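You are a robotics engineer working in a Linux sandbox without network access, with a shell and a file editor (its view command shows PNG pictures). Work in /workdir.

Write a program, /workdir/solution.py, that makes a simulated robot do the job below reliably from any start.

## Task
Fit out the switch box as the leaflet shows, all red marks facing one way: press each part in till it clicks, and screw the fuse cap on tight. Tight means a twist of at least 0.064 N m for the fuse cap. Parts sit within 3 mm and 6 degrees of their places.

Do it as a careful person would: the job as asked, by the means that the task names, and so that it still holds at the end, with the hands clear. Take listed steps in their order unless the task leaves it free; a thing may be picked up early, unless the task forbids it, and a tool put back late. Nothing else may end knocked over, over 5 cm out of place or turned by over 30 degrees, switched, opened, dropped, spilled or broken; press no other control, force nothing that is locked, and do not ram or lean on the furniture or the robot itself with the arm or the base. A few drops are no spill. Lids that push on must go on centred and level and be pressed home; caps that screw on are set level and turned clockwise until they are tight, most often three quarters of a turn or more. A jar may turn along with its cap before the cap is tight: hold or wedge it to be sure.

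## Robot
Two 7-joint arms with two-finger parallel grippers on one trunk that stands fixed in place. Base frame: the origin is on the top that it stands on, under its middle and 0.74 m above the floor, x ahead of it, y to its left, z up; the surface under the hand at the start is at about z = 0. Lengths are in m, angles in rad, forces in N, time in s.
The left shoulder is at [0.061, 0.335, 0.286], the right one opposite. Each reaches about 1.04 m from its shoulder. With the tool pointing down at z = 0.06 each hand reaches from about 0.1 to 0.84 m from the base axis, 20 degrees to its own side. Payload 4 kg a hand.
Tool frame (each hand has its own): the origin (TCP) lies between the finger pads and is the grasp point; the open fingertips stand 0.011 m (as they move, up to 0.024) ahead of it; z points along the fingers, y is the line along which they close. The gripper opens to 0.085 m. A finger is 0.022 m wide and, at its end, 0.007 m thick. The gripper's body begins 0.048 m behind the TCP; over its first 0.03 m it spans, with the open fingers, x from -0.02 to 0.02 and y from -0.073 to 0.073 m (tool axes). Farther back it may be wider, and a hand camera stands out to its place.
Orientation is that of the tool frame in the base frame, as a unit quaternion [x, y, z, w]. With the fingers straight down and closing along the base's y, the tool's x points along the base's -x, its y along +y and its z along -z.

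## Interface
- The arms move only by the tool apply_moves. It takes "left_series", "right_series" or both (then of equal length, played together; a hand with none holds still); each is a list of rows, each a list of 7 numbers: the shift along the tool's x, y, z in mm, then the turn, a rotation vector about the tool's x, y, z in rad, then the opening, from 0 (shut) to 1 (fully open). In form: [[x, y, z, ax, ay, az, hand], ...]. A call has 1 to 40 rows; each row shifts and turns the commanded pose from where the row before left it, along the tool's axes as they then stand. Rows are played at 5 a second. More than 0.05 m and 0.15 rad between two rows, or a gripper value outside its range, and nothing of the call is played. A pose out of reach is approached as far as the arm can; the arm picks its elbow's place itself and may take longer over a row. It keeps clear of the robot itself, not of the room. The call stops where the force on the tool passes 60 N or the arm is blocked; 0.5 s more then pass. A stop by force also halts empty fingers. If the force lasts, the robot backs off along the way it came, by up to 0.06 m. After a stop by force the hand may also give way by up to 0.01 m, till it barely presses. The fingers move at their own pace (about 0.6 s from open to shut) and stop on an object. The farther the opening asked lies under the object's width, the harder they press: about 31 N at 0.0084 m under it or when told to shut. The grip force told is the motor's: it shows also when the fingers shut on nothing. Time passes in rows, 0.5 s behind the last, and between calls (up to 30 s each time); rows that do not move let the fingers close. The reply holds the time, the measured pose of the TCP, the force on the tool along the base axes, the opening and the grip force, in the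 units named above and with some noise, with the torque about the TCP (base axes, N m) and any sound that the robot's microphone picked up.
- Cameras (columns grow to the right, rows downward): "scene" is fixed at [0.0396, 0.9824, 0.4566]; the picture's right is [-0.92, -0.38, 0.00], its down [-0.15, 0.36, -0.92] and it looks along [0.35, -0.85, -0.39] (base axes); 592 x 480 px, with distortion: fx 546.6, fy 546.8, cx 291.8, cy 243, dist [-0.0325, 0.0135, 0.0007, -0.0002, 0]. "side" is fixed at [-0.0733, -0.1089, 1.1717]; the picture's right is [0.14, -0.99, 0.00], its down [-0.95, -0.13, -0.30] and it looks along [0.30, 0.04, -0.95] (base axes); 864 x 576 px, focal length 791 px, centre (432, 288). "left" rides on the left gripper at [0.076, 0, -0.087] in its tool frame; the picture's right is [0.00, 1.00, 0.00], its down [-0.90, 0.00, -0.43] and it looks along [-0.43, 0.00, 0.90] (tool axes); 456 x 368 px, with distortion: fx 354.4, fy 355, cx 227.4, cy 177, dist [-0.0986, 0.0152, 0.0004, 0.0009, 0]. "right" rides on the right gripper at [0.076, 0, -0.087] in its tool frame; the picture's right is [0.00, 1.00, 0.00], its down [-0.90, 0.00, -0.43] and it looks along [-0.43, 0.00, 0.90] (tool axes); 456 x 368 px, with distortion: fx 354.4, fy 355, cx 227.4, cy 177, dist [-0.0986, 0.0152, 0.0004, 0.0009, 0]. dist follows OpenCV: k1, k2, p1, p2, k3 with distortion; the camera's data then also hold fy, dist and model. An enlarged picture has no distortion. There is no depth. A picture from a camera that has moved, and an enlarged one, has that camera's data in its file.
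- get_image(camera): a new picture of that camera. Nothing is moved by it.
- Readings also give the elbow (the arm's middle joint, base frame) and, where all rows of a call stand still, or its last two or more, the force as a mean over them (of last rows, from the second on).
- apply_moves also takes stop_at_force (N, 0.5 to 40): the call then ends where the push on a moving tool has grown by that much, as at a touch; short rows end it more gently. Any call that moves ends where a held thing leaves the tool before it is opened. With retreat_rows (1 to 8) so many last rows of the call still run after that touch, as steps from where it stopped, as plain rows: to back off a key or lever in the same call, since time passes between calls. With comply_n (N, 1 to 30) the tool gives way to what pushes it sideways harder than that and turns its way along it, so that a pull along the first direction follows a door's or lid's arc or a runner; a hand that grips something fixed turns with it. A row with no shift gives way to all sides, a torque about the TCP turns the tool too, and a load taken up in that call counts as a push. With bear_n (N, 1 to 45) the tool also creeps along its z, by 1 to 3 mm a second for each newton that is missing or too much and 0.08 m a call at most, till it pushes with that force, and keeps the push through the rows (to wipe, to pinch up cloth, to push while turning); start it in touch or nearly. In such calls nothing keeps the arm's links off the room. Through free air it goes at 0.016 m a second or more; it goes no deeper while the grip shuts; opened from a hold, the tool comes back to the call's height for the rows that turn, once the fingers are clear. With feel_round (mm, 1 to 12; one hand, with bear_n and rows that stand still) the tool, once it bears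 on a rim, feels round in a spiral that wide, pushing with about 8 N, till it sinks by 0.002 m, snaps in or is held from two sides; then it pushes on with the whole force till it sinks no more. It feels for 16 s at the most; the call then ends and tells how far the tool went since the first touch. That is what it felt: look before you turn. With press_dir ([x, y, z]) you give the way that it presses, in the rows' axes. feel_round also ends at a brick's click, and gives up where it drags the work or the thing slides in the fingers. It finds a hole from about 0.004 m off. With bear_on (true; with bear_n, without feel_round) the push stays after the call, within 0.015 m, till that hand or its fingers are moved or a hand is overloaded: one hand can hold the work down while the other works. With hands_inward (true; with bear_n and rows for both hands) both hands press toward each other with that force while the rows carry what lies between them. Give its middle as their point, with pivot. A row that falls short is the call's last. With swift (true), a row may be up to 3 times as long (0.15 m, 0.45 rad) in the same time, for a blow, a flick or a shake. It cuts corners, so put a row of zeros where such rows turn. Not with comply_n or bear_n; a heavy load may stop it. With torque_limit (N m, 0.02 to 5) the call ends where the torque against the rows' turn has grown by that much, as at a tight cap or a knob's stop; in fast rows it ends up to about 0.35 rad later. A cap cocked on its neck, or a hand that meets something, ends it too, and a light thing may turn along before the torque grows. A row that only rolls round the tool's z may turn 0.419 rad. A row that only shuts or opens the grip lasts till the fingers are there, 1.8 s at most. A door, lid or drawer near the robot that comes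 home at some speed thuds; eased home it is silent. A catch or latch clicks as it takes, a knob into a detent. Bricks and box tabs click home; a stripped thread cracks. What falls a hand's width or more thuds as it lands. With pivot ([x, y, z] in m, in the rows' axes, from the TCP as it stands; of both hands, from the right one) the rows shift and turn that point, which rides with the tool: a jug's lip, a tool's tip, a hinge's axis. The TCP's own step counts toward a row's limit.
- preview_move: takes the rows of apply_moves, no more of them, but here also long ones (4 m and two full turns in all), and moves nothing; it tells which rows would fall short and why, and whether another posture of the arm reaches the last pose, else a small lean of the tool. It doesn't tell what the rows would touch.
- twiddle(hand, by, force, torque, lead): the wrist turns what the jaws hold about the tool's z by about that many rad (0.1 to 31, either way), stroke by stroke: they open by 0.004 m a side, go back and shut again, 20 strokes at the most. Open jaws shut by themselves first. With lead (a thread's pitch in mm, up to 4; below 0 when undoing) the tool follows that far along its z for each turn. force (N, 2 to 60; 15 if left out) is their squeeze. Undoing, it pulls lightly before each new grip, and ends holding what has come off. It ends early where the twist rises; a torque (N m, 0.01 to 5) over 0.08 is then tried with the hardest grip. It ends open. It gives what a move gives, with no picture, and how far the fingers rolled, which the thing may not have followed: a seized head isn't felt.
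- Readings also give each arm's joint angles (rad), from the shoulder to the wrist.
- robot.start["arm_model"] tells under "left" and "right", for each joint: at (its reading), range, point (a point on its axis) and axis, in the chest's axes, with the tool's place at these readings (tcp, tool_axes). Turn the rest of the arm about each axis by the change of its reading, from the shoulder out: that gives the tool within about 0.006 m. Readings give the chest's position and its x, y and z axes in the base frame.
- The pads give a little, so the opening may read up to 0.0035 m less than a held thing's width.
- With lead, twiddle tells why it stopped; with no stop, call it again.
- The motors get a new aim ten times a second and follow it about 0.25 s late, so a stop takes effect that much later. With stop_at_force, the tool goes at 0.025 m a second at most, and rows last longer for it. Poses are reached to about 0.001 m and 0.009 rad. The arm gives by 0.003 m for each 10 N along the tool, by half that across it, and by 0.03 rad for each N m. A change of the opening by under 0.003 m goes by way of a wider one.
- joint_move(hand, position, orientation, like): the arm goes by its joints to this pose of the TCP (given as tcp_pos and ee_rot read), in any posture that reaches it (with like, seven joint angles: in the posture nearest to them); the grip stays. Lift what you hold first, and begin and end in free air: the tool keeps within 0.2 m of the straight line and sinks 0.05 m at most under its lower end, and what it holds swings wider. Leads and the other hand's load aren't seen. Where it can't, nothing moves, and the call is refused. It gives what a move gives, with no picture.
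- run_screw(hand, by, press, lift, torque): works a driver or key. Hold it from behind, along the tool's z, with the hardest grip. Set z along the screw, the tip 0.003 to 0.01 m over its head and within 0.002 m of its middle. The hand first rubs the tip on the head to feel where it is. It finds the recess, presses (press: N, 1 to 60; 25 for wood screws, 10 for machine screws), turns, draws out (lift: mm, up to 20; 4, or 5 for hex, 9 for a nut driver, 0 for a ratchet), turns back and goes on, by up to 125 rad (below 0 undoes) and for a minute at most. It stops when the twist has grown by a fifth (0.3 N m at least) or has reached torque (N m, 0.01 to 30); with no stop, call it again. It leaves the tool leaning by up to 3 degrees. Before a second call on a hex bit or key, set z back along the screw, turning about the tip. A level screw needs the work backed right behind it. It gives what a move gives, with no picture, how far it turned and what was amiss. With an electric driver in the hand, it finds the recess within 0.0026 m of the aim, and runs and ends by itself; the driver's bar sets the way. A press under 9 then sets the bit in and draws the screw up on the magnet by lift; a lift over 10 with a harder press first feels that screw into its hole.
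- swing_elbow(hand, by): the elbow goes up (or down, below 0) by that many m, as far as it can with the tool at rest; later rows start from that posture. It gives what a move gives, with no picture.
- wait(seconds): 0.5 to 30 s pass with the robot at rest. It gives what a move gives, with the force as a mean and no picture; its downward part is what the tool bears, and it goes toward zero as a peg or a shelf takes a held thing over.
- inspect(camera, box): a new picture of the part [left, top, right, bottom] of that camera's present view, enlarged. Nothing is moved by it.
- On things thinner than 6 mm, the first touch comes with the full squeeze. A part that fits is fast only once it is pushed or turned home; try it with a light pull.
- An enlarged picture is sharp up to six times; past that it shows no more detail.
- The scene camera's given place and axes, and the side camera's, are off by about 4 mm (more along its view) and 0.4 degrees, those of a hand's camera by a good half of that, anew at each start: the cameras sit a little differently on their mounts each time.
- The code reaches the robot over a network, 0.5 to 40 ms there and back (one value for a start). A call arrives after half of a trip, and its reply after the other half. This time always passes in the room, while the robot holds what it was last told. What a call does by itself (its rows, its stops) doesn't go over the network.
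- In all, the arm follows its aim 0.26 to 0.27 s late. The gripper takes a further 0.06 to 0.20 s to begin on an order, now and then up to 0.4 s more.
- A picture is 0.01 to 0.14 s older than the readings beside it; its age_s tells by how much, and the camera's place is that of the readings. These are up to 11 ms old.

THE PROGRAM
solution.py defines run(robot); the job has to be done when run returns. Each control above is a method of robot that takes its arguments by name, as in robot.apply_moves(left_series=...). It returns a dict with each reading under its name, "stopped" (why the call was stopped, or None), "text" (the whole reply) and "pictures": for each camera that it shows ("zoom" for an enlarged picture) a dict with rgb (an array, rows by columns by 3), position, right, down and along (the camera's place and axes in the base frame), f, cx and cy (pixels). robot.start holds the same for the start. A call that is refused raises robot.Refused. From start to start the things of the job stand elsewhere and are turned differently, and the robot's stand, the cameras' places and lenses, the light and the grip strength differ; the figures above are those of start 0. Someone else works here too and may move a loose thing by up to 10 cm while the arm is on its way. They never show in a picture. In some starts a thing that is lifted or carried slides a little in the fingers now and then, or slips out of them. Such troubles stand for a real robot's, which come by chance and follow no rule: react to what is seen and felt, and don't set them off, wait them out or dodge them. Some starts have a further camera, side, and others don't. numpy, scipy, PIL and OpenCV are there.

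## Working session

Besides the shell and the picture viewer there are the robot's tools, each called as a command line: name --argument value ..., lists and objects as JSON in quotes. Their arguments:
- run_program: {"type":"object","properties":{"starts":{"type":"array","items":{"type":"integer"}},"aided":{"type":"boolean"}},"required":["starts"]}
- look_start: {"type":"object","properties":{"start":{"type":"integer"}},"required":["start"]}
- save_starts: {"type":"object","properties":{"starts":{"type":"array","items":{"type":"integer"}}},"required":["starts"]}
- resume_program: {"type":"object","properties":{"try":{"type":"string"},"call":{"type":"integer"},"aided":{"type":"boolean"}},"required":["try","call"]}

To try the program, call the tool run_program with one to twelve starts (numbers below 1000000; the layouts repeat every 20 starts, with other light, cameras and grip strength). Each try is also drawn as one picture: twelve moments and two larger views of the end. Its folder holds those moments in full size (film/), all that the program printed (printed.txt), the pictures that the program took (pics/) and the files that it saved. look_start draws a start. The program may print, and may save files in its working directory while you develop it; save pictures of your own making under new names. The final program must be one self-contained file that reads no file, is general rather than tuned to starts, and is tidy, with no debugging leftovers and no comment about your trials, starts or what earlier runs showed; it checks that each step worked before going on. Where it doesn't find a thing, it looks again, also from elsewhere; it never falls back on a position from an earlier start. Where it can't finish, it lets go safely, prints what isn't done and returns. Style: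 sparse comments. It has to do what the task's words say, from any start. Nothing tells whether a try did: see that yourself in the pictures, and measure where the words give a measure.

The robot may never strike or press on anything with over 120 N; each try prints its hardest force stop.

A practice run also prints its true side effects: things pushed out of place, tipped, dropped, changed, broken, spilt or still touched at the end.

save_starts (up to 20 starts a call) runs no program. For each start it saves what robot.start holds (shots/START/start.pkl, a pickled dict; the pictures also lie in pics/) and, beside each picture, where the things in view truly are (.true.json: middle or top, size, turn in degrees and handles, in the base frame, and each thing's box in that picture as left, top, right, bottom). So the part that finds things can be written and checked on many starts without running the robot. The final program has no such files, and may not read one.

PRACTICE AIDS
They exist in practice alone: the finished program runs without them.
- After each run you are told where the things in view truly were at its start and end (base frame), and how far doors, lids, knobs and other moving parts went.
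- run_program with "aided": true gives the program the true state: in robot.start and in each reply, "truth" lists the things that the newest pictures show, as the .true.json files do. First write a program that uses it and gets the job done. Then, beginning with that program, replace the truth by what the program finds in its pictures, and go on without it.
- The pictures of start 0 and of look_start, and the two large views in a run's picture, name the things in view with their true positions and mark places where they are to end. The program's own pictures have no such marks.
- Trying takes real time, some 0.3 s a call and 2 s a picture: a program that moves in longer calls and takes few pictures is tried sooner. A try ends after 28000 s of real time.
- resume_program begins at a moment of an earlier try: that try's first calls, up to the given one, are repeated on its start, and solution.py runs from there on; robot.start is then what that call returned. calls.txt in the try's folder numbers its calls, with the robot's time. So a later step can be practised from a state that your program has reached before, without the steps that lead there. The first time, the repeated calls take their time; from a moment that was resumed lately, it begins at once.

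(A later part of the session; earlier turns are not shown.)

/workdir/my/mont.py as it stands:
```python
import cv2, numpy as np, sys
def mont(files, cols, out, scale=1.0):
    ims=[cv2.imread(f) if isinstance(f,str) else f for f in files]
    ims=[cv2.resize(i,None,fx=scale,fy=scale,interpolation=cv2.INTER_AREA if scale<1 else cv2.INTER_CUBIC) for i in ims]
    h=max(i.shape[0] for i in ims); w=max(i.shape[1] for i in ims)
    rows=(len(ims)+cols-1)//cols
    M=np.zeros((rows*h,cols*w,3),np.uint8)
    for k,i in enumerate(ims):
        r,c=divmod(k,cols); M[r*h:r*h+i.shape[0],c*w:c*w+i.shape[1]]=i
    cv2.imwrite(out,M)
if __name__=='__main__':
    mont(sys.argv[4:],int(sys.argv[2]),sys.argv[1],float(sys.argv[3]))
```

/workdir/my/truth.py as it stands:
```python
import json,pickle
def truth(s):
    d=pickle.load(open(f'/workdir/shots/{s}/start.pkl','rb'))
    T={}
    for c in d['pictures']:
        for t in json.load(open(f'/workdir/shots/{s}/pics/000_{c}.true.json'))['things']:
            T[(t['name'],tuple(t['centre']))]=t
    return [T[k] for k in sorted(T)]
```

run_program --starts '[20,21,22,23,25,27,31,33,35,37,38,39]' --aided true

```text
start 20: the program ran to its end; ended at 39 s after 84 calls; force stops 0; side effects: none; picture: runs/019_start20/film.png
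truly, at the start (base frame, m): cartridge fuse middle [0.272, -0.378, 0.02], turned -89.0 degrees; switch box middle [0.361, -0.03, 0.021], turned -92.0 degrees; pilot lamp module middle [0.623, 0.242, 0.017], turned 92.0 degrees; narrow switch module middle [0.43, 0.408, 0.021], turned 12.0 degrees; three-pin socket module middle [0.401, 0.334, 0.019], turned 92.0 degrees; fan regulator module middle [0.306, 0.366, 0.025], turned -153.0 degrees; fuse holder module middle [0.491, 0.362, 0.022], turned -151.0 degrees; narrow switch module middle [0.257, 0.23, 0.021], turned -179.0 degrees; two-pin socket module middle [0.307, 0.522, 0.015], turned -49.0 degrees; wide switch module middle [0.196, -0.036, 0.017], turned -30.0 degrees; trim frame middle [0.38, -0.271, 0.016], turned -89.0 degrees; trim frame middle [0.465, -0.27, 0.016], turned -89.0 degrees; regulator knob middle [0.425, -0.544, 0.009], turned 38.0 degrees; fuse cap middle [0.298, -0.439, 0.014], turned -72.0 degrees; three-pin adaptor middle [0.153, 0.09, 0.024], turned -30.0 degrees; plug-in night lamp middle [0.224, -0.288, 0.026], turned -93.0 degrees
truly, at the end (base frame, m): cartridge fuse middle [0.272, -0.378, 0.02], turned -89.0 degrees; switch box middle [0.361, -0.03, 0.021], turned -92.0 degrees; pilot lamp module middle [0.623, 0.242, 0.017], turned 92.0 degrees; narrow switch module middle [0.43, 0.408, 0.021], turned 12.0 degrees; three-pin socket module middle [0.401, 0.334, 0.019], turned 92.0 degrees; fan regulator module middle [0.306, 0.366, 0.025], turned -153.0 degrees; fuse holder module middle [0.491, 0.362, 0.022], turned -151.0 degrees; narrow switch module middle [0.257, 0.23, 0.021], turned -179.0 degrees; two-pin socket module middle [0.307, 0.522, 0.015], turned -49.0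 degrees; wide switch module middle [0.196, -0.036, 0.017], turned -30.0 degrees; trim frame middle [0.38, -0.271, 0.016], turned -89.0 degrees; trim frame middle [0.465, -0.27, 0.016], turned -89.0 degrees; regulator knob middle [0.425, -0.544, 0.009], turned 38.0 degrees; fuse cap middle [0.298, -0.439, 0.014], turned -72.0 degrees; three-pin adaptor middle [0.153, 0.09, 0.024], turned -30.0 degrees; plug-in night lamp middle [0.224, -0.288, 0.026], turned -93.0 degrees

start 21: the program ran to its end; ended at 36 s after 84 calls; force stops 0; side effects: none; picture: runs/019_start21/film.png
truly, at the start (base frame, m): cartridge fuse middle [0.276, -0.285, 0.02], turned -90.0 degrees; switch box middle [0.41, 0.077, 0.021], turned -88.0 degrees; pilot lamp module middle [0.159, 0.128, 0.017], turned 142.0 degrees; narrow switch module middle [0.362, 0.309, 0.021], turned -44.0 degrees; three-pin socket module middle [0.492, 0.41, 0.019], turned 94.0 degrees; fan regulator module middle [0.387, 0.463, 0.025], turned -136.0 degrees; fuse holder module middle [0.453, 0.486, 0.022], turned -151.0 degrees; narrow switch module middle [0.226, 0.398, 0.021], turned -173.0 degrees; two-pin socket module middle [0.251, 0.286, 0.019], turned -1.0 degrees; wide switch module middle [0.268, 0.108, 0.017], turned -138.0 degrees; trim frame middle [0.386, -0.18, 0.016], turned -90.0 degrees; trim frame middle [0.471, -0.18, 0.016], turned -90.0 degrees; regulator knob middle [0.374, -0.424, 0.009], turned -173.0 degrees; fuse cap middle [0.624, -0.372, 0.01], turned 44.0 degrees; three-pin adaptor middle [0.146, -0.009, 0.024], turned 14.0 degrees; plug-in night lamp middle [0.266, -0.171, 0.029], turned -180.0 degrees
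truly, at the end (base frame, m): cartridge fuse middle [0.276, -0.285, 0.02], turned -90.0 degrees; switch box middle [0.41, 0.077, 0.021], turned -88.0 degrees; pilot lamp module middle [0.159, 0.128, 0.017], turned 142.0 degrees; narrow switch module middle [0.362, 0.309, 0.021], turned -44.0 degrees; three-pin socket module middle [0.492, 0.41, 0.019], turned 94.0 degrees; fan regulator module middle [0.387, 0.463, 0.025], turned -136.0 degrees; fuse holder module middle [0.453, 0.486, 0.022], turned -151.0 degrees; narrow switch module middle [0.226, 0.398, 0.021], turned -173.0 degrees; two-pin socket module middle [0.251, 0.286, 0.019], turned -1.0 degrees; wide switch module middle [0.268, 0.108, 0.017], turned -138.0 degrees; trim frame middle [0.386, -0.18, 0.016], turned -90.0 degrees; trim frame middle [0.471, -0.18, 0.016], turned -90.0 degrees; regulator knob middle [0.374, -0.424, 0.009], turned -173.0 degrees; fuse cap middle [0.624, -0.372, 0.01], turned 44.0 degrees; three-pin adaptor middle [0.146, -0.009, 0.024], turned 14.0 degrees; plug-in night lamp middle [0.266, -0.171, 0.029], turned -180.0 degrees

start 22: the program ran to its end; ended at 38 s after 84 calls; force stops 0; side effects: none; picture: runs/019_start22/film.png
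truly, at the start (base frame, m): cartridge fuse middle [0.226, -0.385, 0.02], turned -90.0 degrees; switch box middle [0.303, 0.016, 0.021], turned -177.0 degrees; pilot lamp module middle [0.365, 0.483, 0.017], turned 113.0 degrees; narrow switch module middle [0.226, 0.38, 0.021], turned -110.0 degrees; three-pin socket module middle [0.4, 0.402, 0.019], turned 8.0 degrees; fan regulator module middle [0.419, 0.212, 0.025], turned 37.0 degrees; fuse holder module middle [0.276, 0.167, 0.022], turned 137.0 degrees; narrow switch module middle [0.04, 0.239, 0.017], turned -35.0 degrees; two-pin socket module middle [0.017, 0.118, 0.015], turned 113.0 degrees; wide switch module middle [0.405, 0.303, 0.021], turned 81.0 degrees; trim frame middle [0.336, -0.28, 0.016], turned -90.0 degrees; trim frame middle [0.421, -0.28, 0.016], turned -90.0 degrees; regulator knob middle [0.518, -0.427, 0.009], turned 84.0 degrees; fuse cap middle [0.286, -0.447, 0.014], turned 175.0 degrees; three-pin adaptor middle [0.153, -0.018, 0.024], turned -179.0 degrees; plug-in night lamp middle [0.248, -0.543, 0.031], turned -38.0 degrees
truly, at the end (base frame, m): cartridge fuse middle [0.226, -0.385, 0.02], turned -90.0 degrees; switch box middle [0.303, 0.016, 0.021], turned -177.0 degrees; pilot lamp module middle [0.365, 0.483, 0.017], turned 113.0 degrees; narrow switch module middle [0.226, 0.38, 0.021], turned -110.0 degrees; three-pin socket module middle [0.4, 0.402, 0.019], turned 8.0 degrees; fan regulator module middle [0.419, 0.212, 0.025], turned 37.0 degrees; fuse holder module middle [0.276, 0.167, 0.022], turned 137.0 degrees; narrow switch module middle [0.04, 0.239, 0.017], turned -35.0 degrees; two-pin socket module middle [0.017, 0.118, 0.015], turned 113.0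 degrees; wide switch module middle [0.405, 0.303, 0.021], turned 81.0 degrees; trim frame middle [0.336, -0.28, 0.016], turned -90.0 degrees; trim frame middle [0.421, -0.28, 0.016], turned -90.0 degrees; regulator knob middle [0.518, -0.427, 0.009], turned 84.0 degrees; fuse cap middle [0.286, -0.447, 0.014], turned 175.0 degrees; three-pin adaptor middle [0.153, -0.018, 0.024], turned -179.0 degrees; plug-in night lamp middle [0.248, -0.543, 0.031], turned -38.0 degrees

start 23: the program ran to its end; ended at 38 s after 84 calls; force stops 0; side effects: none; picture: runs/019_start23/film.png
truly, at the start (base frame, m): cartridge fuse middle [0.276, -0.335, 0.02], turned -90.0 degrees; switch box middle [0.406, 0.041, 0.021], turned -91.0 degrees; pilot lamp module middle [0.18, 0.069, 0.017], turned -50.0 degrees; narrow switch module middle [0.267, 0.026, 0.017], turned -56.0 degrees; three-pin socket module middle [0.472, 0.37, 0.019], turned 42.0 degrees; fan regulator module middle [0.237, 0.552, 0.021], turned -156.0 degrees; fuse holder module middle [0.449, 0.193, 0.022], turned 111.0 degrees; narrow switch module middle [0.423, 0.294, 0.021], turned -42.0 degrees; two-pin socket module middle [0.24, 0.399, 0.019], turned 75.0 degrees; wide switch module middle [0.352, 0.38, 0.021], turned 117.0 degrees; trim frame middle [0.386, -0.23, 0.016], turned -90.0 degrees; trim frame middle [0.471, -0.23, 0.016], turned -90.0 degrees; regulator knob middle [0.597, -0.407, 0.009], turned 50.0 degrees; fuse cap middle [0.246, -0.475, 0.01], turned 0.0 degrees; three-pin adaptor middle [0.301, -0.135, 0.029], turned 17.0 degrees; plug-in night lamp middle [0.231, -0.186, 0.035], turned 14.0 degrees
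truly, at the end (base frame, m): cartridge fuse middle [0.276, -0.335, 0.02], turned -90.0 degrees; switch box middle [0.406, 0.041, 0.021], turned -91.0 degrees; pilot lamp module middle [0.18, 0.069, 0.017], turned -50.0 degrees; narrow switch module middle [0.267, 0.026, 0.017], turned -56.0 degrees; three-pin socket module middle [0.472, 0.37, 0.019], turned 42.0 degrees; fan regulator module middle [0.237, 0.552, 0.021], turned -156.0 degrees; fuse holder module middle [0.449, 0.193, 0.022], turned 111.0 degrees; narrow switch module middle [0.423, 0.294, 0.021], turned -42.0 degrees; two-pin socket module middle [0.24, 0.399, 0.019], turned 75.0 degrees; wide switch module middle [0.352, 0.38, 0.021], turned 117.0 degrees; trim frame middle [0.386, -0.23, 0.016], turned -90.0 degrees; trim frame middle [0.471, -0.23, 0.016], turned -90.0 degrees; regulator knob middle [0.597, -0.407, 0.009], turned 50.0 degrees; fuse cap middle [0.246, -0.475, 0.01], turned 0.0 degrees; three-pin adaptor middle [0.301, -0.135, 0.029], turned 17.0 degrees; plug-in night lamp middle [0.231, -0.186, 0.035], turned 14.0 degrees

start 25: the program ran to its end; ended at 40 s after 84 calls; force stops 0; side effects: none; picture: runs/019_start25/film.png
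truly, at the start (base frame, m): cartridge fuse middle [0.265, -0.334, 0.02], turned -86.0 degrees; switch box middle [0.416, 0.059, 0.021], turned -86.0 degrees; pilot lamp module middle [0.31, 0.32, 0.021], turned 159.0 degrees; narrow switch module middle [0.363, 0.386, 0.021], turned -178.0 degrees; three-pin socket module middle [0.24, 0.309, 0.019], turned 173.0 degrees; fan regulator module middle [0.419, 0.475, 0.025], turned 82.0 degrees; fuse holder module middle [0.239, 0.368, 0.022], turned 75.0 degrees; narrow switch module middle [0.367, 0.267, 0.021], turned 68.0 degrees; two-pin socket module middle [0.256, -0.019, 0.015], turned -62.0 degrees; wide switch module middle [0.448, 0.296, 0.021], turned 11.0 degrees; trim frame middle [0.368, -0.222, 0.016], turned -86.0 degrees; trim frame middle [0.452, -0.217, 0.016], turned -86.0 degrees; regulator knob middle [0.358, -0.506, 0.009], turned -1.0 degrees; fuse cap middle [0.314, -0.335, 0.014], turned 55.0 degrees; three-pin adaptor middle [0.173, -0.382, 0.021], turned -70.0 degrees; plug-in night lamp middle [0.259, -0.083, 0.02], turned -112.0 degrees
truly, at the end (base frame, m): cartridge fuse middle [0.265, -0.334, 0.02], turned -86.0 degrees; switch box middle [0.416, 0.059, 0.021], turned -86.0 degrees; pilot lamp module middle [0.31, 0.32, 0.021], turned 159.0 degrees; narrow switch module middle [0.363, 0.386, 0.021], turned -178.0 degrees; three-pin socket module middle [0.24, 0.309, 0.019], turned 173.0 degrees; fan regulator module middle [0.419, 0.475, 0.025], turned 82.0 degrees; fuse holder module middle [0.239, 0.368, 0.022], turned 75.0 degrees; narrow switch module middle [0.367, 0.267, 0.021], turned 68.0 degrees; two-pin socket module middle [0.256, -0.019, 0.015], turned -62.0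 degrees; wide switch module middle [0.448, 0.296, 0.021], turned 11.0 degrees; trim frame middle [0.368, -0.222, 0.016], turned -86.0 degrees; trim frame middle [0.452, -0.217, 0.016], turned -86.0 degrees; regulator knob middle [0.358, -0.506, 0.009], turned -1.0 degrees; fuse cap middle [0.314, -0.335, 0.014], turned 55.0 degrees; three-pin adaptor middle [0.173, -0.382, 0.021], turned -70.0 degrees; plug-in night lamp middle [0.259, -0.083, 0.02], turned -112.0 degrees

start 27: the program ran to its end; ended at 38 s after 84 calls; force stops 0; side effects: none; picture: runs/019_start27/film.png
truly, at the start (base frame, m): switch box middle [0.368, 0.128, 0.021], turned 14.0 degrees; pilot lamp module middle [0.151, 0.204, 0.017], turned 13.0 degrees; narrow switch module middle [0.266, 0.49, 0.021], turned 0.0 degrees; three-pin socket module middle [0.487, 0.418, 0.019], turned 31.0 degrees; fan regulator module middle [0.34, 0.549, 0.025], turned 90.0 degrees; fuse holder module middle [0.652, 0.421, 0.018], turned 90.0 degrees; narrow switch module middle [0.11, 0.506, 0.017], turned 161.0 degrees; two-pin socket module middle [0.448, 0.521, 0.019], turned 53.0 degrees; wide switch module middle [0.322, 0.454, 0.021], turned 10.0 degrees; trim frame middle [0.35, -0.134, 0.016], turned -90.0 degrees; trim frame middle [0.435, -0.133, 0.016], turned -90.0 degrees; regulator knob middle [0.159, -0.229, 0.009], turned 3.0 degrees; fuse cap middle [0.568, -0.219, 0.01], turned -144.0 degrees; three-pin adaptor middle [0.111, 0.067, 0.024], turned 43.0 degrees; plug-in night lamp middle [0.158, -0.132, 0.031], turned 23.0 degrees; blue parts tray middle [0.336, -0.174, 0.012], turned -90.0 degrees
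truly, at the end (base frame, m): cartridge fuse middle [0.241, -0.24, 0.02], turned -90.0 degrees; switch box middle [0.368, 0.128, 0.021], turned 14.0 degrees; pilot lamp module middle [0.151, 0.204, 0.017], turned 13.0 degrees; narrow switch module middle [0.266, 0.49, 0.021], turned 0.0 degrees; three-pin socket module middle [0.487, 0.418, 0.019], turned 31.0 degrees; fan regulator module middle [0.34, 0.549, 0.025], turned 90.0 degrees; fuse holder module middle [0.652, 0.421, 0.018], turned 90.0 degrees; narrow switch module middle [0.11, 0.506, 0.017], turned 161.0 degrees; two-pin socket module middle [0.448, 0.521, 0.019], turned 53.0 degrees; wide switch module middle [0.322, 0.454, 0.021], turned 10.0 degrees; trim frame middle [0.35, -0.134, 0.016], turned -90.0 degrees; trim frame middle [0.435, -0.133, 0.016], turned -90.0 degrees; regulator knob middle [0.159, -0.229, 0.009], turned 3.0 degrees; fuse cap middle [0.568, -0.219, 0.01], turned -144.0 degrees; three-pin adaptor middle [0.111, 0.067, 0.024], turned 43.0 degrees; plug-in night lamp middle [0.158, -0.132, 0.031], turned 23.0 degrees

start 31: the program ran to its end; ended at 39 s after 84 calls; force stops 0; side effects: none; picture: runs/019_start31/film.png
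truly, at the start (base frame, m): cartridge fuse middle [0.261, -0.47, 0.02], turned -87.0 degrees; switch box middle [0.403, -0.078, 0.021], turned -92.0 degrees; pilot lamp module middle [0.114, 0.194, 0.017], turned 84.0 degrees; narrow switch module middle [0.13, 0.261, 0.017], turned 106.0 degrees; three-pin socket module middle [0.45, 0.216, 0.019], turned 66.0 degrees; fan regulator module middle [0.247, 0.327, 0.025], turned 23.0 degrees; fuse holder module middle [0.422, 0.142, 0.022], turned -1.0 degrees; narrow switch module middle [0.13, 0.422, 0.017], turned 69.0 degrees; two-pin socket module middle [0.231, 0.026, 0.015], turned 140.0 degrees; wide switch module middle [0.275, 0.227, 0.021], turned 71.0 degrees; trim frame middle [0.365, -0.359, 0.016], turned -87.0 degrees; trim frame middle [0.45, -0.354, 0.016], turned -87.0 degrees; regulator knob middle [0.57, -0.552, 0.009], turned 49.0 degrees; fuse cap middle [0.289, -0.51, 0.014], turned -59.0 degrees; three-pin adaptor middle [0.47, -0.5, 0.028], turned -89.0 degrees; plug-in night lamp middle [0.235, -0.09, 0.031], turned 115.0 degrees
truly, at the end (base frame, m): switch box middle [0.403, -0.078, 0.021], turned -92.0 degrees; pilot lamp module middle [0.114, 0.194, 0.017], turned 84.0 degrees; narrow switch module middle [0.13, 0.261, 0.017], turned 106.0 degrees; three-pin socket module middle [0.45, 0.216, 0.019], turned 66.0 degrees; fan regulator module middle [0.247, 0.327, 0.025], turned 23.0 degrees; fuse holder module middle [0.422, 0.142, 0.022], turned -1.0 degrees; narrow switch module middle [0.13, 0.422, 0.017], turned 69.0 degrees; two-pin socket module middle [0.231, 0.026, 0.015], turned 140.0 degrees; wide switch module middle [0.275, 0.227, 0.021], turned 71.0 degrees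; trim frame middle [0.365, -0.359, 0.016], turned -87.0 degrees; trim frame middle [0.45, -0.354, 0.016], turned -87.0 degrees; regulator knob middle [0.57, -0.552, 0.009], turned 49.0 degrees; fuse cap middle [0.289, -0.51, 0.014], turned -59.0 degrees; three-pin adaptor middle [0.47, -0.5, 0.028], turned -89.0 degrees; plug-in night lamp middle [0.235, -0.09, 0.031], turned 115.0 degrees; blue parts tray middle [0.371, 0.24, 0.008], turned -90.0 degrees

start 33: the program ran to its end; ended at 39 s after 84 calls; force stops 0; side effects: none; picture: runs/019_start33/film.png
truly, at the start (base frame, m): cartridge fuse middle [0.276, -0.335, 0.02], turned -90.0 degrees; switch box middle [0.326, 0.037, 0.021], turned 25.0 degrees; pilot lamp module middle [0.378, 0.342, 0.021], turned 10.0 degrees; narrow switch module middle [0.27, 0.271, 0.021], turned -81.0 degrees; three-pin socket module middle [0.502, 0.351, 0.019], turned -92.0 degrees; fan regulator module middle [0.463, 0.445, 0.025], turned -65.0 degrees; fuse holder module middle [0.398, 0.278, 0.022], turned 19.0 degrees; narrow switch module middle [0.143, 0.43, 0.017], turned -39.0 degrees; two-pin socket module middle [0.277, 0.364, 0.019], turned -156.0 degrees; wide switch module middle [0.384, 0.214, 0.021], turned -88.0 degrees; trim frame middle [0.386, -0.23, 0.016], turned -90.0 degrees; trim frame middle [0.471, -0.23, 0.016], turned -90.0 degrees; regulator knob middle [0.585, -0.238, 0.009], turned -115.0 degrees; fuse cap middle [0.281, -0.468, 0.01], turned 33.0 degrees; three-pin adaptor middle [0.213, -0.394, 0.026], turned 98.0 degrees; plug-in night lamp middle [0.49, -0.103, 0.031], turned 175.0 degrees
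truly, at the end (base frame, m): cartridge fuse middle [0.276, -0.335, 0.02], turned -90.0 degrees; switch box middle [0.326, 0.037, 0.021], turned 25.0 degrees; pilot lamp module middle [0.378, 0.342, 0.021], turned 10.0 degrees; narrow switch module middle [0.27, 0.271, 0.021], turned -81.0 degrees; three-pin socket module middle [0.502, 0.351, 0.019], turned -92.0 degrees; fan regulator module middle [0.463, 0.445, 0.025], turned -65.0 degrees; fuse holder module middle [0.398, 0.278, 0.022], turned 19.0 degrees; narrow switch module middle [0.143, 0.43, 0.017], turned -39.0 degrees; two-pin socket module middle [0.277, 0.364, 0.019], turned -156.0 degrees; wide switch module middle [0.384, 0.214, 0.021], turned -88.0 degrees; trim frame middle [0.386, -0.23, 0.016], turned -90.0 degrees; trim frame middle [0.471, -0.23, 0.016], turned -90.0 degrees; regulator knob middle [0.585, -0.238, 0.009], turned -115.0 degrees; fuse cap middle [0.281, -0.468, 0.01], turned 33.0 degrees; three-pin adaptor middle [0.213, -0.394, 0.026], turned 98.0 degrees; plug-in night lamp middle [0.49, -0.103, 0.031], turned 175.0 degrees

start 35: the program ran to its end; ended at 38 s after 84 calls; force stops 0; side effects: none; picture: runs/019_start35/film.png
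truly, at the start (base frame, m): cartridge fuse middle [0.256, -0.397, 0.02], turned -90.0 degrees; switch box middle [0.348, -0.056, 0.021], turned 4.0 degrees; pilot lamp module middle [0.438, 0.199, 0.021], turned -174.0 degrees; narrow switch module middle [0.563, 0.238, 0.012], turned -2.0 degrees; three-pin socket module middle [0.459, 0.339, 0.019], turned -56.0 degrees; fan regulator module middle [0.363, 0.412, 0.025], turned -21.0 degrees; fuse holder module middle [0.326, 0.274, 0.022], turned 89.0 degrees; narrow switch module middle [0.371, 0.08, 0.017], turned 65.0 degrees; two-pin socket module middle [0.18, 0.407, 0.015], turned -162.0 degrees; wide switch module middle [0.247, 0.27, 0.021], turned -78.0 degrees; trim frame middle [0.366, -0.292, 0.016], turned -90.0 degrees; trim frame middle [0.451, -0.292, 0.016], turned -90.0 degrees; regulator knob middle [0.305, -0.439, 0.013], turned -65.0 degrees; fuse cap middle [0.551, -0.295, 0.01], turned -92.0 degrees; three-pin adaptor middle [0.174, -0.229, 0.024], turned -57.0 degrees; plug-in night lamp middle [0.176, 0.018, 0.031], turned -68.0 degrees
truly, at the end (base frame, m): cartridge fuse middle [0.256, -0.397, 0.02], turned -90.0 degrees; switch box middle [0.348, -0.056, 0.021], turned 4.0 degrees; pilot lamp module middle [0.438, 0.199, 0.021], turned -174.0 degrees; narrow switch module middle [0.563, 0.238, 0.012], turned -2.0 degrees; three-pin socket module middle [0.459, 0.339, 0.019], turned -56.0 degrees; fan regulator module middle [0.363, 0.412, 0.025], turned -21.0 degrees; fuse holder module middle [0.326, 0.274, 0.022], turned 89.0 degrees; narrow switch module middle [0.371, 0.08, 0.017], turned 65.0 degrees; two-pin socket module middle [0.18, 0.407, 0.015], turned -162.0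 degrees; wide switch module middle [0.247, 0.27, 0.021], turned -78.0 degrees; trim frame middle [0.366, -0.292, 0.016], turned -90.0 degrees; trim frame middle [0.451, -0.292, 0.016], turned -90.0 degrees; regulator knob middle [0.305, -0.439, 0.013], turned -65.0 degrees; fuse cap middle [0.551, -0.295, 0.01], turned -92.0 degrees; three-pin adaptor middle [0.174, -0.229, 0.024], turned -57.0 degrees; plug-in night lamp middle [0.176, 0.018, 0.031], turned -68.0 degrees

start 37: the program ran to its end; ended at 39 s after 84 calls; force stops 0; side effects: none; picture: runs/019_start37/film.png
truly, at the start (base frame, m): cartridge fuse middle [0.258, -0.386, 0.02], turned -88.0 degrees; switch box middle [0.41, 0.023, 0.021], turned -86.0 degrees; pilot lamp module middle [0.395, 0.336, 0.021], turned -93.0 degrees; narrow switch module middle [0.336, 0.367, 0.021], turned -176.0 degrees; three-pin socket module middle [0.181, 0.149, 0.015], turned -5.0 degrees; fan regulator module middle [0.581, 0.346, 0.021], turned -21.0 degrees; fuse holder module middle [0.386, 0.269, 0.022], turned 21.0 degrees; narrow switch module middle [0.257, 0.256, 0.021], turned 146.0 degrees; two-pin socket module middle [0.451, 0.432, 0.019], turned 76.0 degrees; wide switch module middle [0.204, 0.052, 0.017], turned -166.0 degrees; trim frame middle [0.363, -0.277, 0.016], turned -88.0 degrees; trim frame middle [0.448, -0.273, 0.016], turned -88.0 degrees; regulator knob middle [0.253, -0.429, 0.013], turned -93.0 degrees; fuse cap middle [0.406, -0.444, 0.014], turned -70.0 degrees; three-pin adaptor middle [0.254, -0.08, 0.024], turned -23.0 degrees; plug-in night lamp middle [0.352, -0.437, 0.021], turned -56.0 degrees
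truly, at the end (base frame, m): cartridge fuse middle [0.258, -0.386, 0.02], turned -88.0 degrees; switch box middle [0.41, 0.023, 0.021], turned -86.0 degrees; pilot lamp module middle [0.395, 0.336, 0.021], turned -93.0 degrees; narrow switch module middle [0.336, 0.367, 0.021], turned -176.0 degrees; three-pin socket module middle [0.181, 0.149, 0.015], turned -5.0 degrees; fan regulator module middle [0.581, 0.346, 0.021], turned -21.0 degrees; fuse holder module middle [0.386, 0.269, 0.022], turned 21.0 degrees; narrow switch module middle [0.257, 0.256, 0.021], turned 146.0 degrees; two-pin socket module middle [0.451, 0.432, 0.019], turned 76.0 degrees; wide switch module middle [0.204, 0.052, 0.017], turned -166.0 degrees; trim frame middle [0.363, -0.277, 0.016], turned -88.0 degrees; trim frame middle [0.448, -0.273, 0.016], turned -88.0 degrees; regulator knob middle [0.253, -0.429, 0.013], turned -93.0 degrees; fuse cap middle [0.406, -0.444, 0.014], turned -70.0 degrees; three-pin adaptor middle [0.254, -0.08, 0.024], turned -23.0 degrees; plug-in night lamp middle [0.352, -0.437, 0.021], turned -56.0 degrees

start 38: the program ran to its end; ended at 39 s after 84 calls; force stops 0; side effects: none; picture: runs/019_start38/film.png
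truly, at the start (base frame, m): switch box middle [0.237, -0.251, 0.021], turned 5.0 degrees; pilot lamp module middle [0.217, -0.119, 0.017], turned -75.0 degrees; narrow switch module middle [0.209, 0.28, 0.012], turned -104.0 degrees; three-pin socket module middle [0.378, 0.083, 0.019], turned -51.0 degrees; fan regulator module middle [0.36, 0.185, 0.025], turned 99.0 degrees; fuse holder module middle [0.11, -0.096, 0.018], turned -15.0 degrees; narrow switch module middle [0.312, 0.275, 0.017], turned 25.0 degrees; two-pin socket module middle [0.134, 0.006, 0.015], turned 85.0 degrees; wide switch module middle [0.086, 0.166, 0.017], turned 87.0 degrees; trim frame middle [0.336, -0.48, 0.016], turned -90.0 degrees; trim frame middle [0.421, -0.48, 0.016], turned -90.0 degrees; regulator knob middle [0.276, -0.571, 0.013], turned 167.0 degrees; fuse cap middle [0.199, -0.629, 0.014], turned -34.0 degrees; three-pin adaptor middle [0.262, -0.504, 0.03], turned 157.0 degrees; plug-in night lamp middle [0.333, -0.751, 0.031], turned -172.0 degrees; blue parts tray middle [0.321, -0.52, 0.012], turned -90.0 degrees
truly, at the end (base frame, m): switch box middle [0.237, -0.251, 0.021], turned 5.0 degrees; pilot lamp module middle [0.217, -0.119, 0.017], turned -75.0 degrees; narrow switch module middle [0.209, 0.28, 0.012], turned -104.0 degrees; three-pin socket module middle [0.378, 0.083, 0.019], turned -51.0 degrees; fan regulator module middle [0.36, 0.185, 0.025], turned 99.0 degrees; fuse holder module middle [0.11, -0.096, 0.018], turned -15.0 degrees; narrow switch module middle [0.312, 0.275, 0.017], turned 25.0 degrees; two-pin socket module middle [0.134, 0.006, 0.015], turned 85.0 degrees; wide switch module middle [0.086, 0.166, 0.017], turned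 87.0 degrees; trim frame middle [0.336, -0.48, 0.016], turned -90.0 degrees; trim frame middle [0.421, -0.48, 0.016], turned -90.0 degrees; regulator knob middle [0.276, -0.571, 0.013], turned 167.0 degrees; three-pin adaptor middle [0.262, -0.504, 0.03], turned 157.0 degrees; plug-in night lamp middle [0.333, -0.751, 0.031], turned -172.0 degrees; switch box leaflet middle [0.576, -0.215, 0.133], turned -90.0 degrees; blue parts tray middle [0.321, 0.09, 0.008], turned -90.0 degrees

start 39: the program ran to its end; ended at 38 s after 84 calls; force stops 0; side effects: none; picture: runs/019_start39/film.png
truly, at the start (base frame, m): cartridge fuse middle [0.276, -0.335, 0.02], turned -90.0 degrees; switch box middle [0.407, 0.025, 0.021], turned -95.0 degrees; pilot lamp module middle [0.335, 0.361, 0.021], turned -26.0 degrees; narrow switch module middle [0.318, 0.435, 0.021], turned -54.0 degrees; three-pin socket module middle [0.236, 0.1, 0.015], turned -77.0 degrees; fan regulator module middle [0.423, 0.42, 0.025], turned 112.0 degrees; fuse holder module middle [0.556, 0.345, 0.018], turned -123.0 degrees; narrow switch module middle [0.225, 0.358, 0.021], turned -177.0 degrees; two-pin socket module middle [0.452, 0.254, 0.019], turned -179.0 degrees; wide switch module middle [0.295, 0.23, 0.021], turned -28.0 degrees; trim frame middle [0.386, -0.23, 0.016], turned -90.0 degrees; trim frame middle [0.471, -0.23, 0.016], turned -90.0 degrees; regulator knob middle [0.137, -0.242, 0.009], turned 36.0 degrees; fuse cap middle [0.258, -0.408, 0.014], turned 124.0 degrees; three-pin adaptor middle [0.257, 0.011, 0.024], turned -41.0 degrees; plug-in night lamp middle [0.176, -0.072, 0.031], turned 135.0 degrees
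truly, at the end (base frame, m): cartridge fuse middle [0.276, -0.335, 0.02], turned -90.0 degrees; switch box middle [0.407, 0.025, 0.021], turned -95.0 degrees; pilot lamp module middle [0.335, 0.361, 0.021], turned -26.0 degrees; narrow switch module middle [0.318, 0.435, 0.021], turned -54.0 degrees; three-pin socket module middle [0.236, 0.1, 0.015], turned -77.0 degrees; fan regulator module middle [0.423, 0.42, 0.025], turned 112.0 degrees; fuse holder module middle [0.556, 0.345, 0.018], turned -123.0 degrees; narrow switch module middle [0.225, 0.358, 0.021], turned -177.0 degrees; two-pin socket module middle [0.452, 0.254, 0.019], turned -179.0 degrees; wide switch module middle [0.295, 0.23, 0.021], turned -28.0 degrees; trim frame middle [0.386, -0.23, 0.016], turned -90.0 degrees; trim frame middle [0.471, -0.23, 0.016], turned -90.0 degrees; regulator knob middle [0.137, -0.242, 0.009], turned 36.0 degrees; fuse cap middle [0.258, -0.408, 0.014], turned 124.0 degrees; three-pin adaptor middle [0.257, 0.011, 0.024], turned -41.0 degrees; plug-in night lamp middle [0.176, -0.072, 0.031], turned 135.0 degrees
```

```bash
cd /workdir; ls runs/019_start20 runs/019_start20/pics | head -20; du -sh runs/019_start20; df -h /workdir | tail -1
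```

```text
runs/019_start20:
calls.txt
film
film.png
pics
printed.txt
solution.py
survey.pkl

runs/019_start20/pics:
000_left.json
000_left.png
000_right.json
000_right.png
000_scene.json
000_scene.png
000_side.json
000_side.png
005_zoom.json
005_zoom.png
21M	runs/019_start20
/dev/vda        252G  1.9G   80G   3% /
```

```bash
cd /workdir && cat > my/data.py <<'E'
from dev import *
SETS=[20,21,22,23,25,27,31,33,35,37,38,39]
def load(s):
    d=pickle.load(open(f'/workdir/runs/019_start{s}/survey.pkl','rb'))
    F=sorted(glob.glob(f'/workdir/runs/019_start{s}/pics/*_zoom.png')); assert len(F)==10*len(d['log'])
    for i,l in enumerate(d['log']):
        for j,p in enumerate(l['pics']): p['rgb']=cv2.imread(F[10*i+j])[:,:,::-1].copy()
    return d
def K(p): return np.array([[p['f'],0,p['cx']-0.5],[0,p['f'],p['cy']-0.5],[0,0,1]])
def R(p): return np.c_[p['right'],p['down'],p['along']]
E
cd my; python3 - <<'E'
from data import *
d=load(20); l=d['log'][0]
for p in l['pics'][:4]: print({k:(v if k!='rgb' else v.shape) for k,v in p.items()})
ims=[]
for s in (20,38):
    d=load(s); ims+=[l['pics'][0]['rgb'][:368,:456,::-1] for l in d['log']]
cv2.imwrite('m1.png',np.vstack([np.hstack(ims[i:i+4]) for i in range(0,16,4)]))
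E
```

```text
{'position': array([0.228, 0.259, 0.447]), 'right': array([-0.293,  0.956, -0.004]), 'down': array([0.863, 0.266, 0.43 ]), 'along': array([ 0.412,  0.123, -0.903]), 'f': 329.7, 'cx': 227.9, 'cy': 180.7, 'age_s': 0.128, 'rgb': (373, 456, 3)}
{'position': array([0.228, 0.259, 0.447]), 'right': array([-0.293,  0.956, -0.004]), 'down': array([0.863, 0.266, 0.43 ]), 'along': array([ 0.412,  0.123, -0.903]), 'f': 937.4, 'cx': 645.9, 'cy': 504.9, 'age_s': 0.101, 'rgb': (373, 456, 3)}
{'position': array([0.228, 0.259, 0.447]), 'right': array([-0.293,  0.956, -0.004]), 'down': array([0.863, 0.266, 0.43 ]), 'along': array([ 0.412,  0.123, -0.903]), 'f': 979.8, 'cx': 226.5, 'cy': 508.7, 'age_s': 0.121, 'rgb': (373, 456, 3)}
{'position': array([0.228, 0.259, 0.447]), 'right': array([-0.293,  0.956, -0.004]), 'down': array([0.863, 0.266, 0.43 ]), 'along': array([ 0.412,  0.123, -0.903]), 'f': 943.2, 'cx': -194.4, 'cy': 506.1, 'age_s': 0.127, 'rgb': (373, 456, 3)}Traceback (most recent call last):
  File "<stdin>", line 7, in <module>
    return _nx.concatenate(arrs, 0, dtype=dtype, casting=casting)
           ~~~~~~~~~~~~~~~^^^^^^^^^^^^^^^^^^^^^^^^^^^^^^^^^^^^^^^
ValueError: all the input array dimensions except for the concatenation axis must match exactly, but along dimension 1, the array at index 0 has size 1824 and the array at index 3 has size 912
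```

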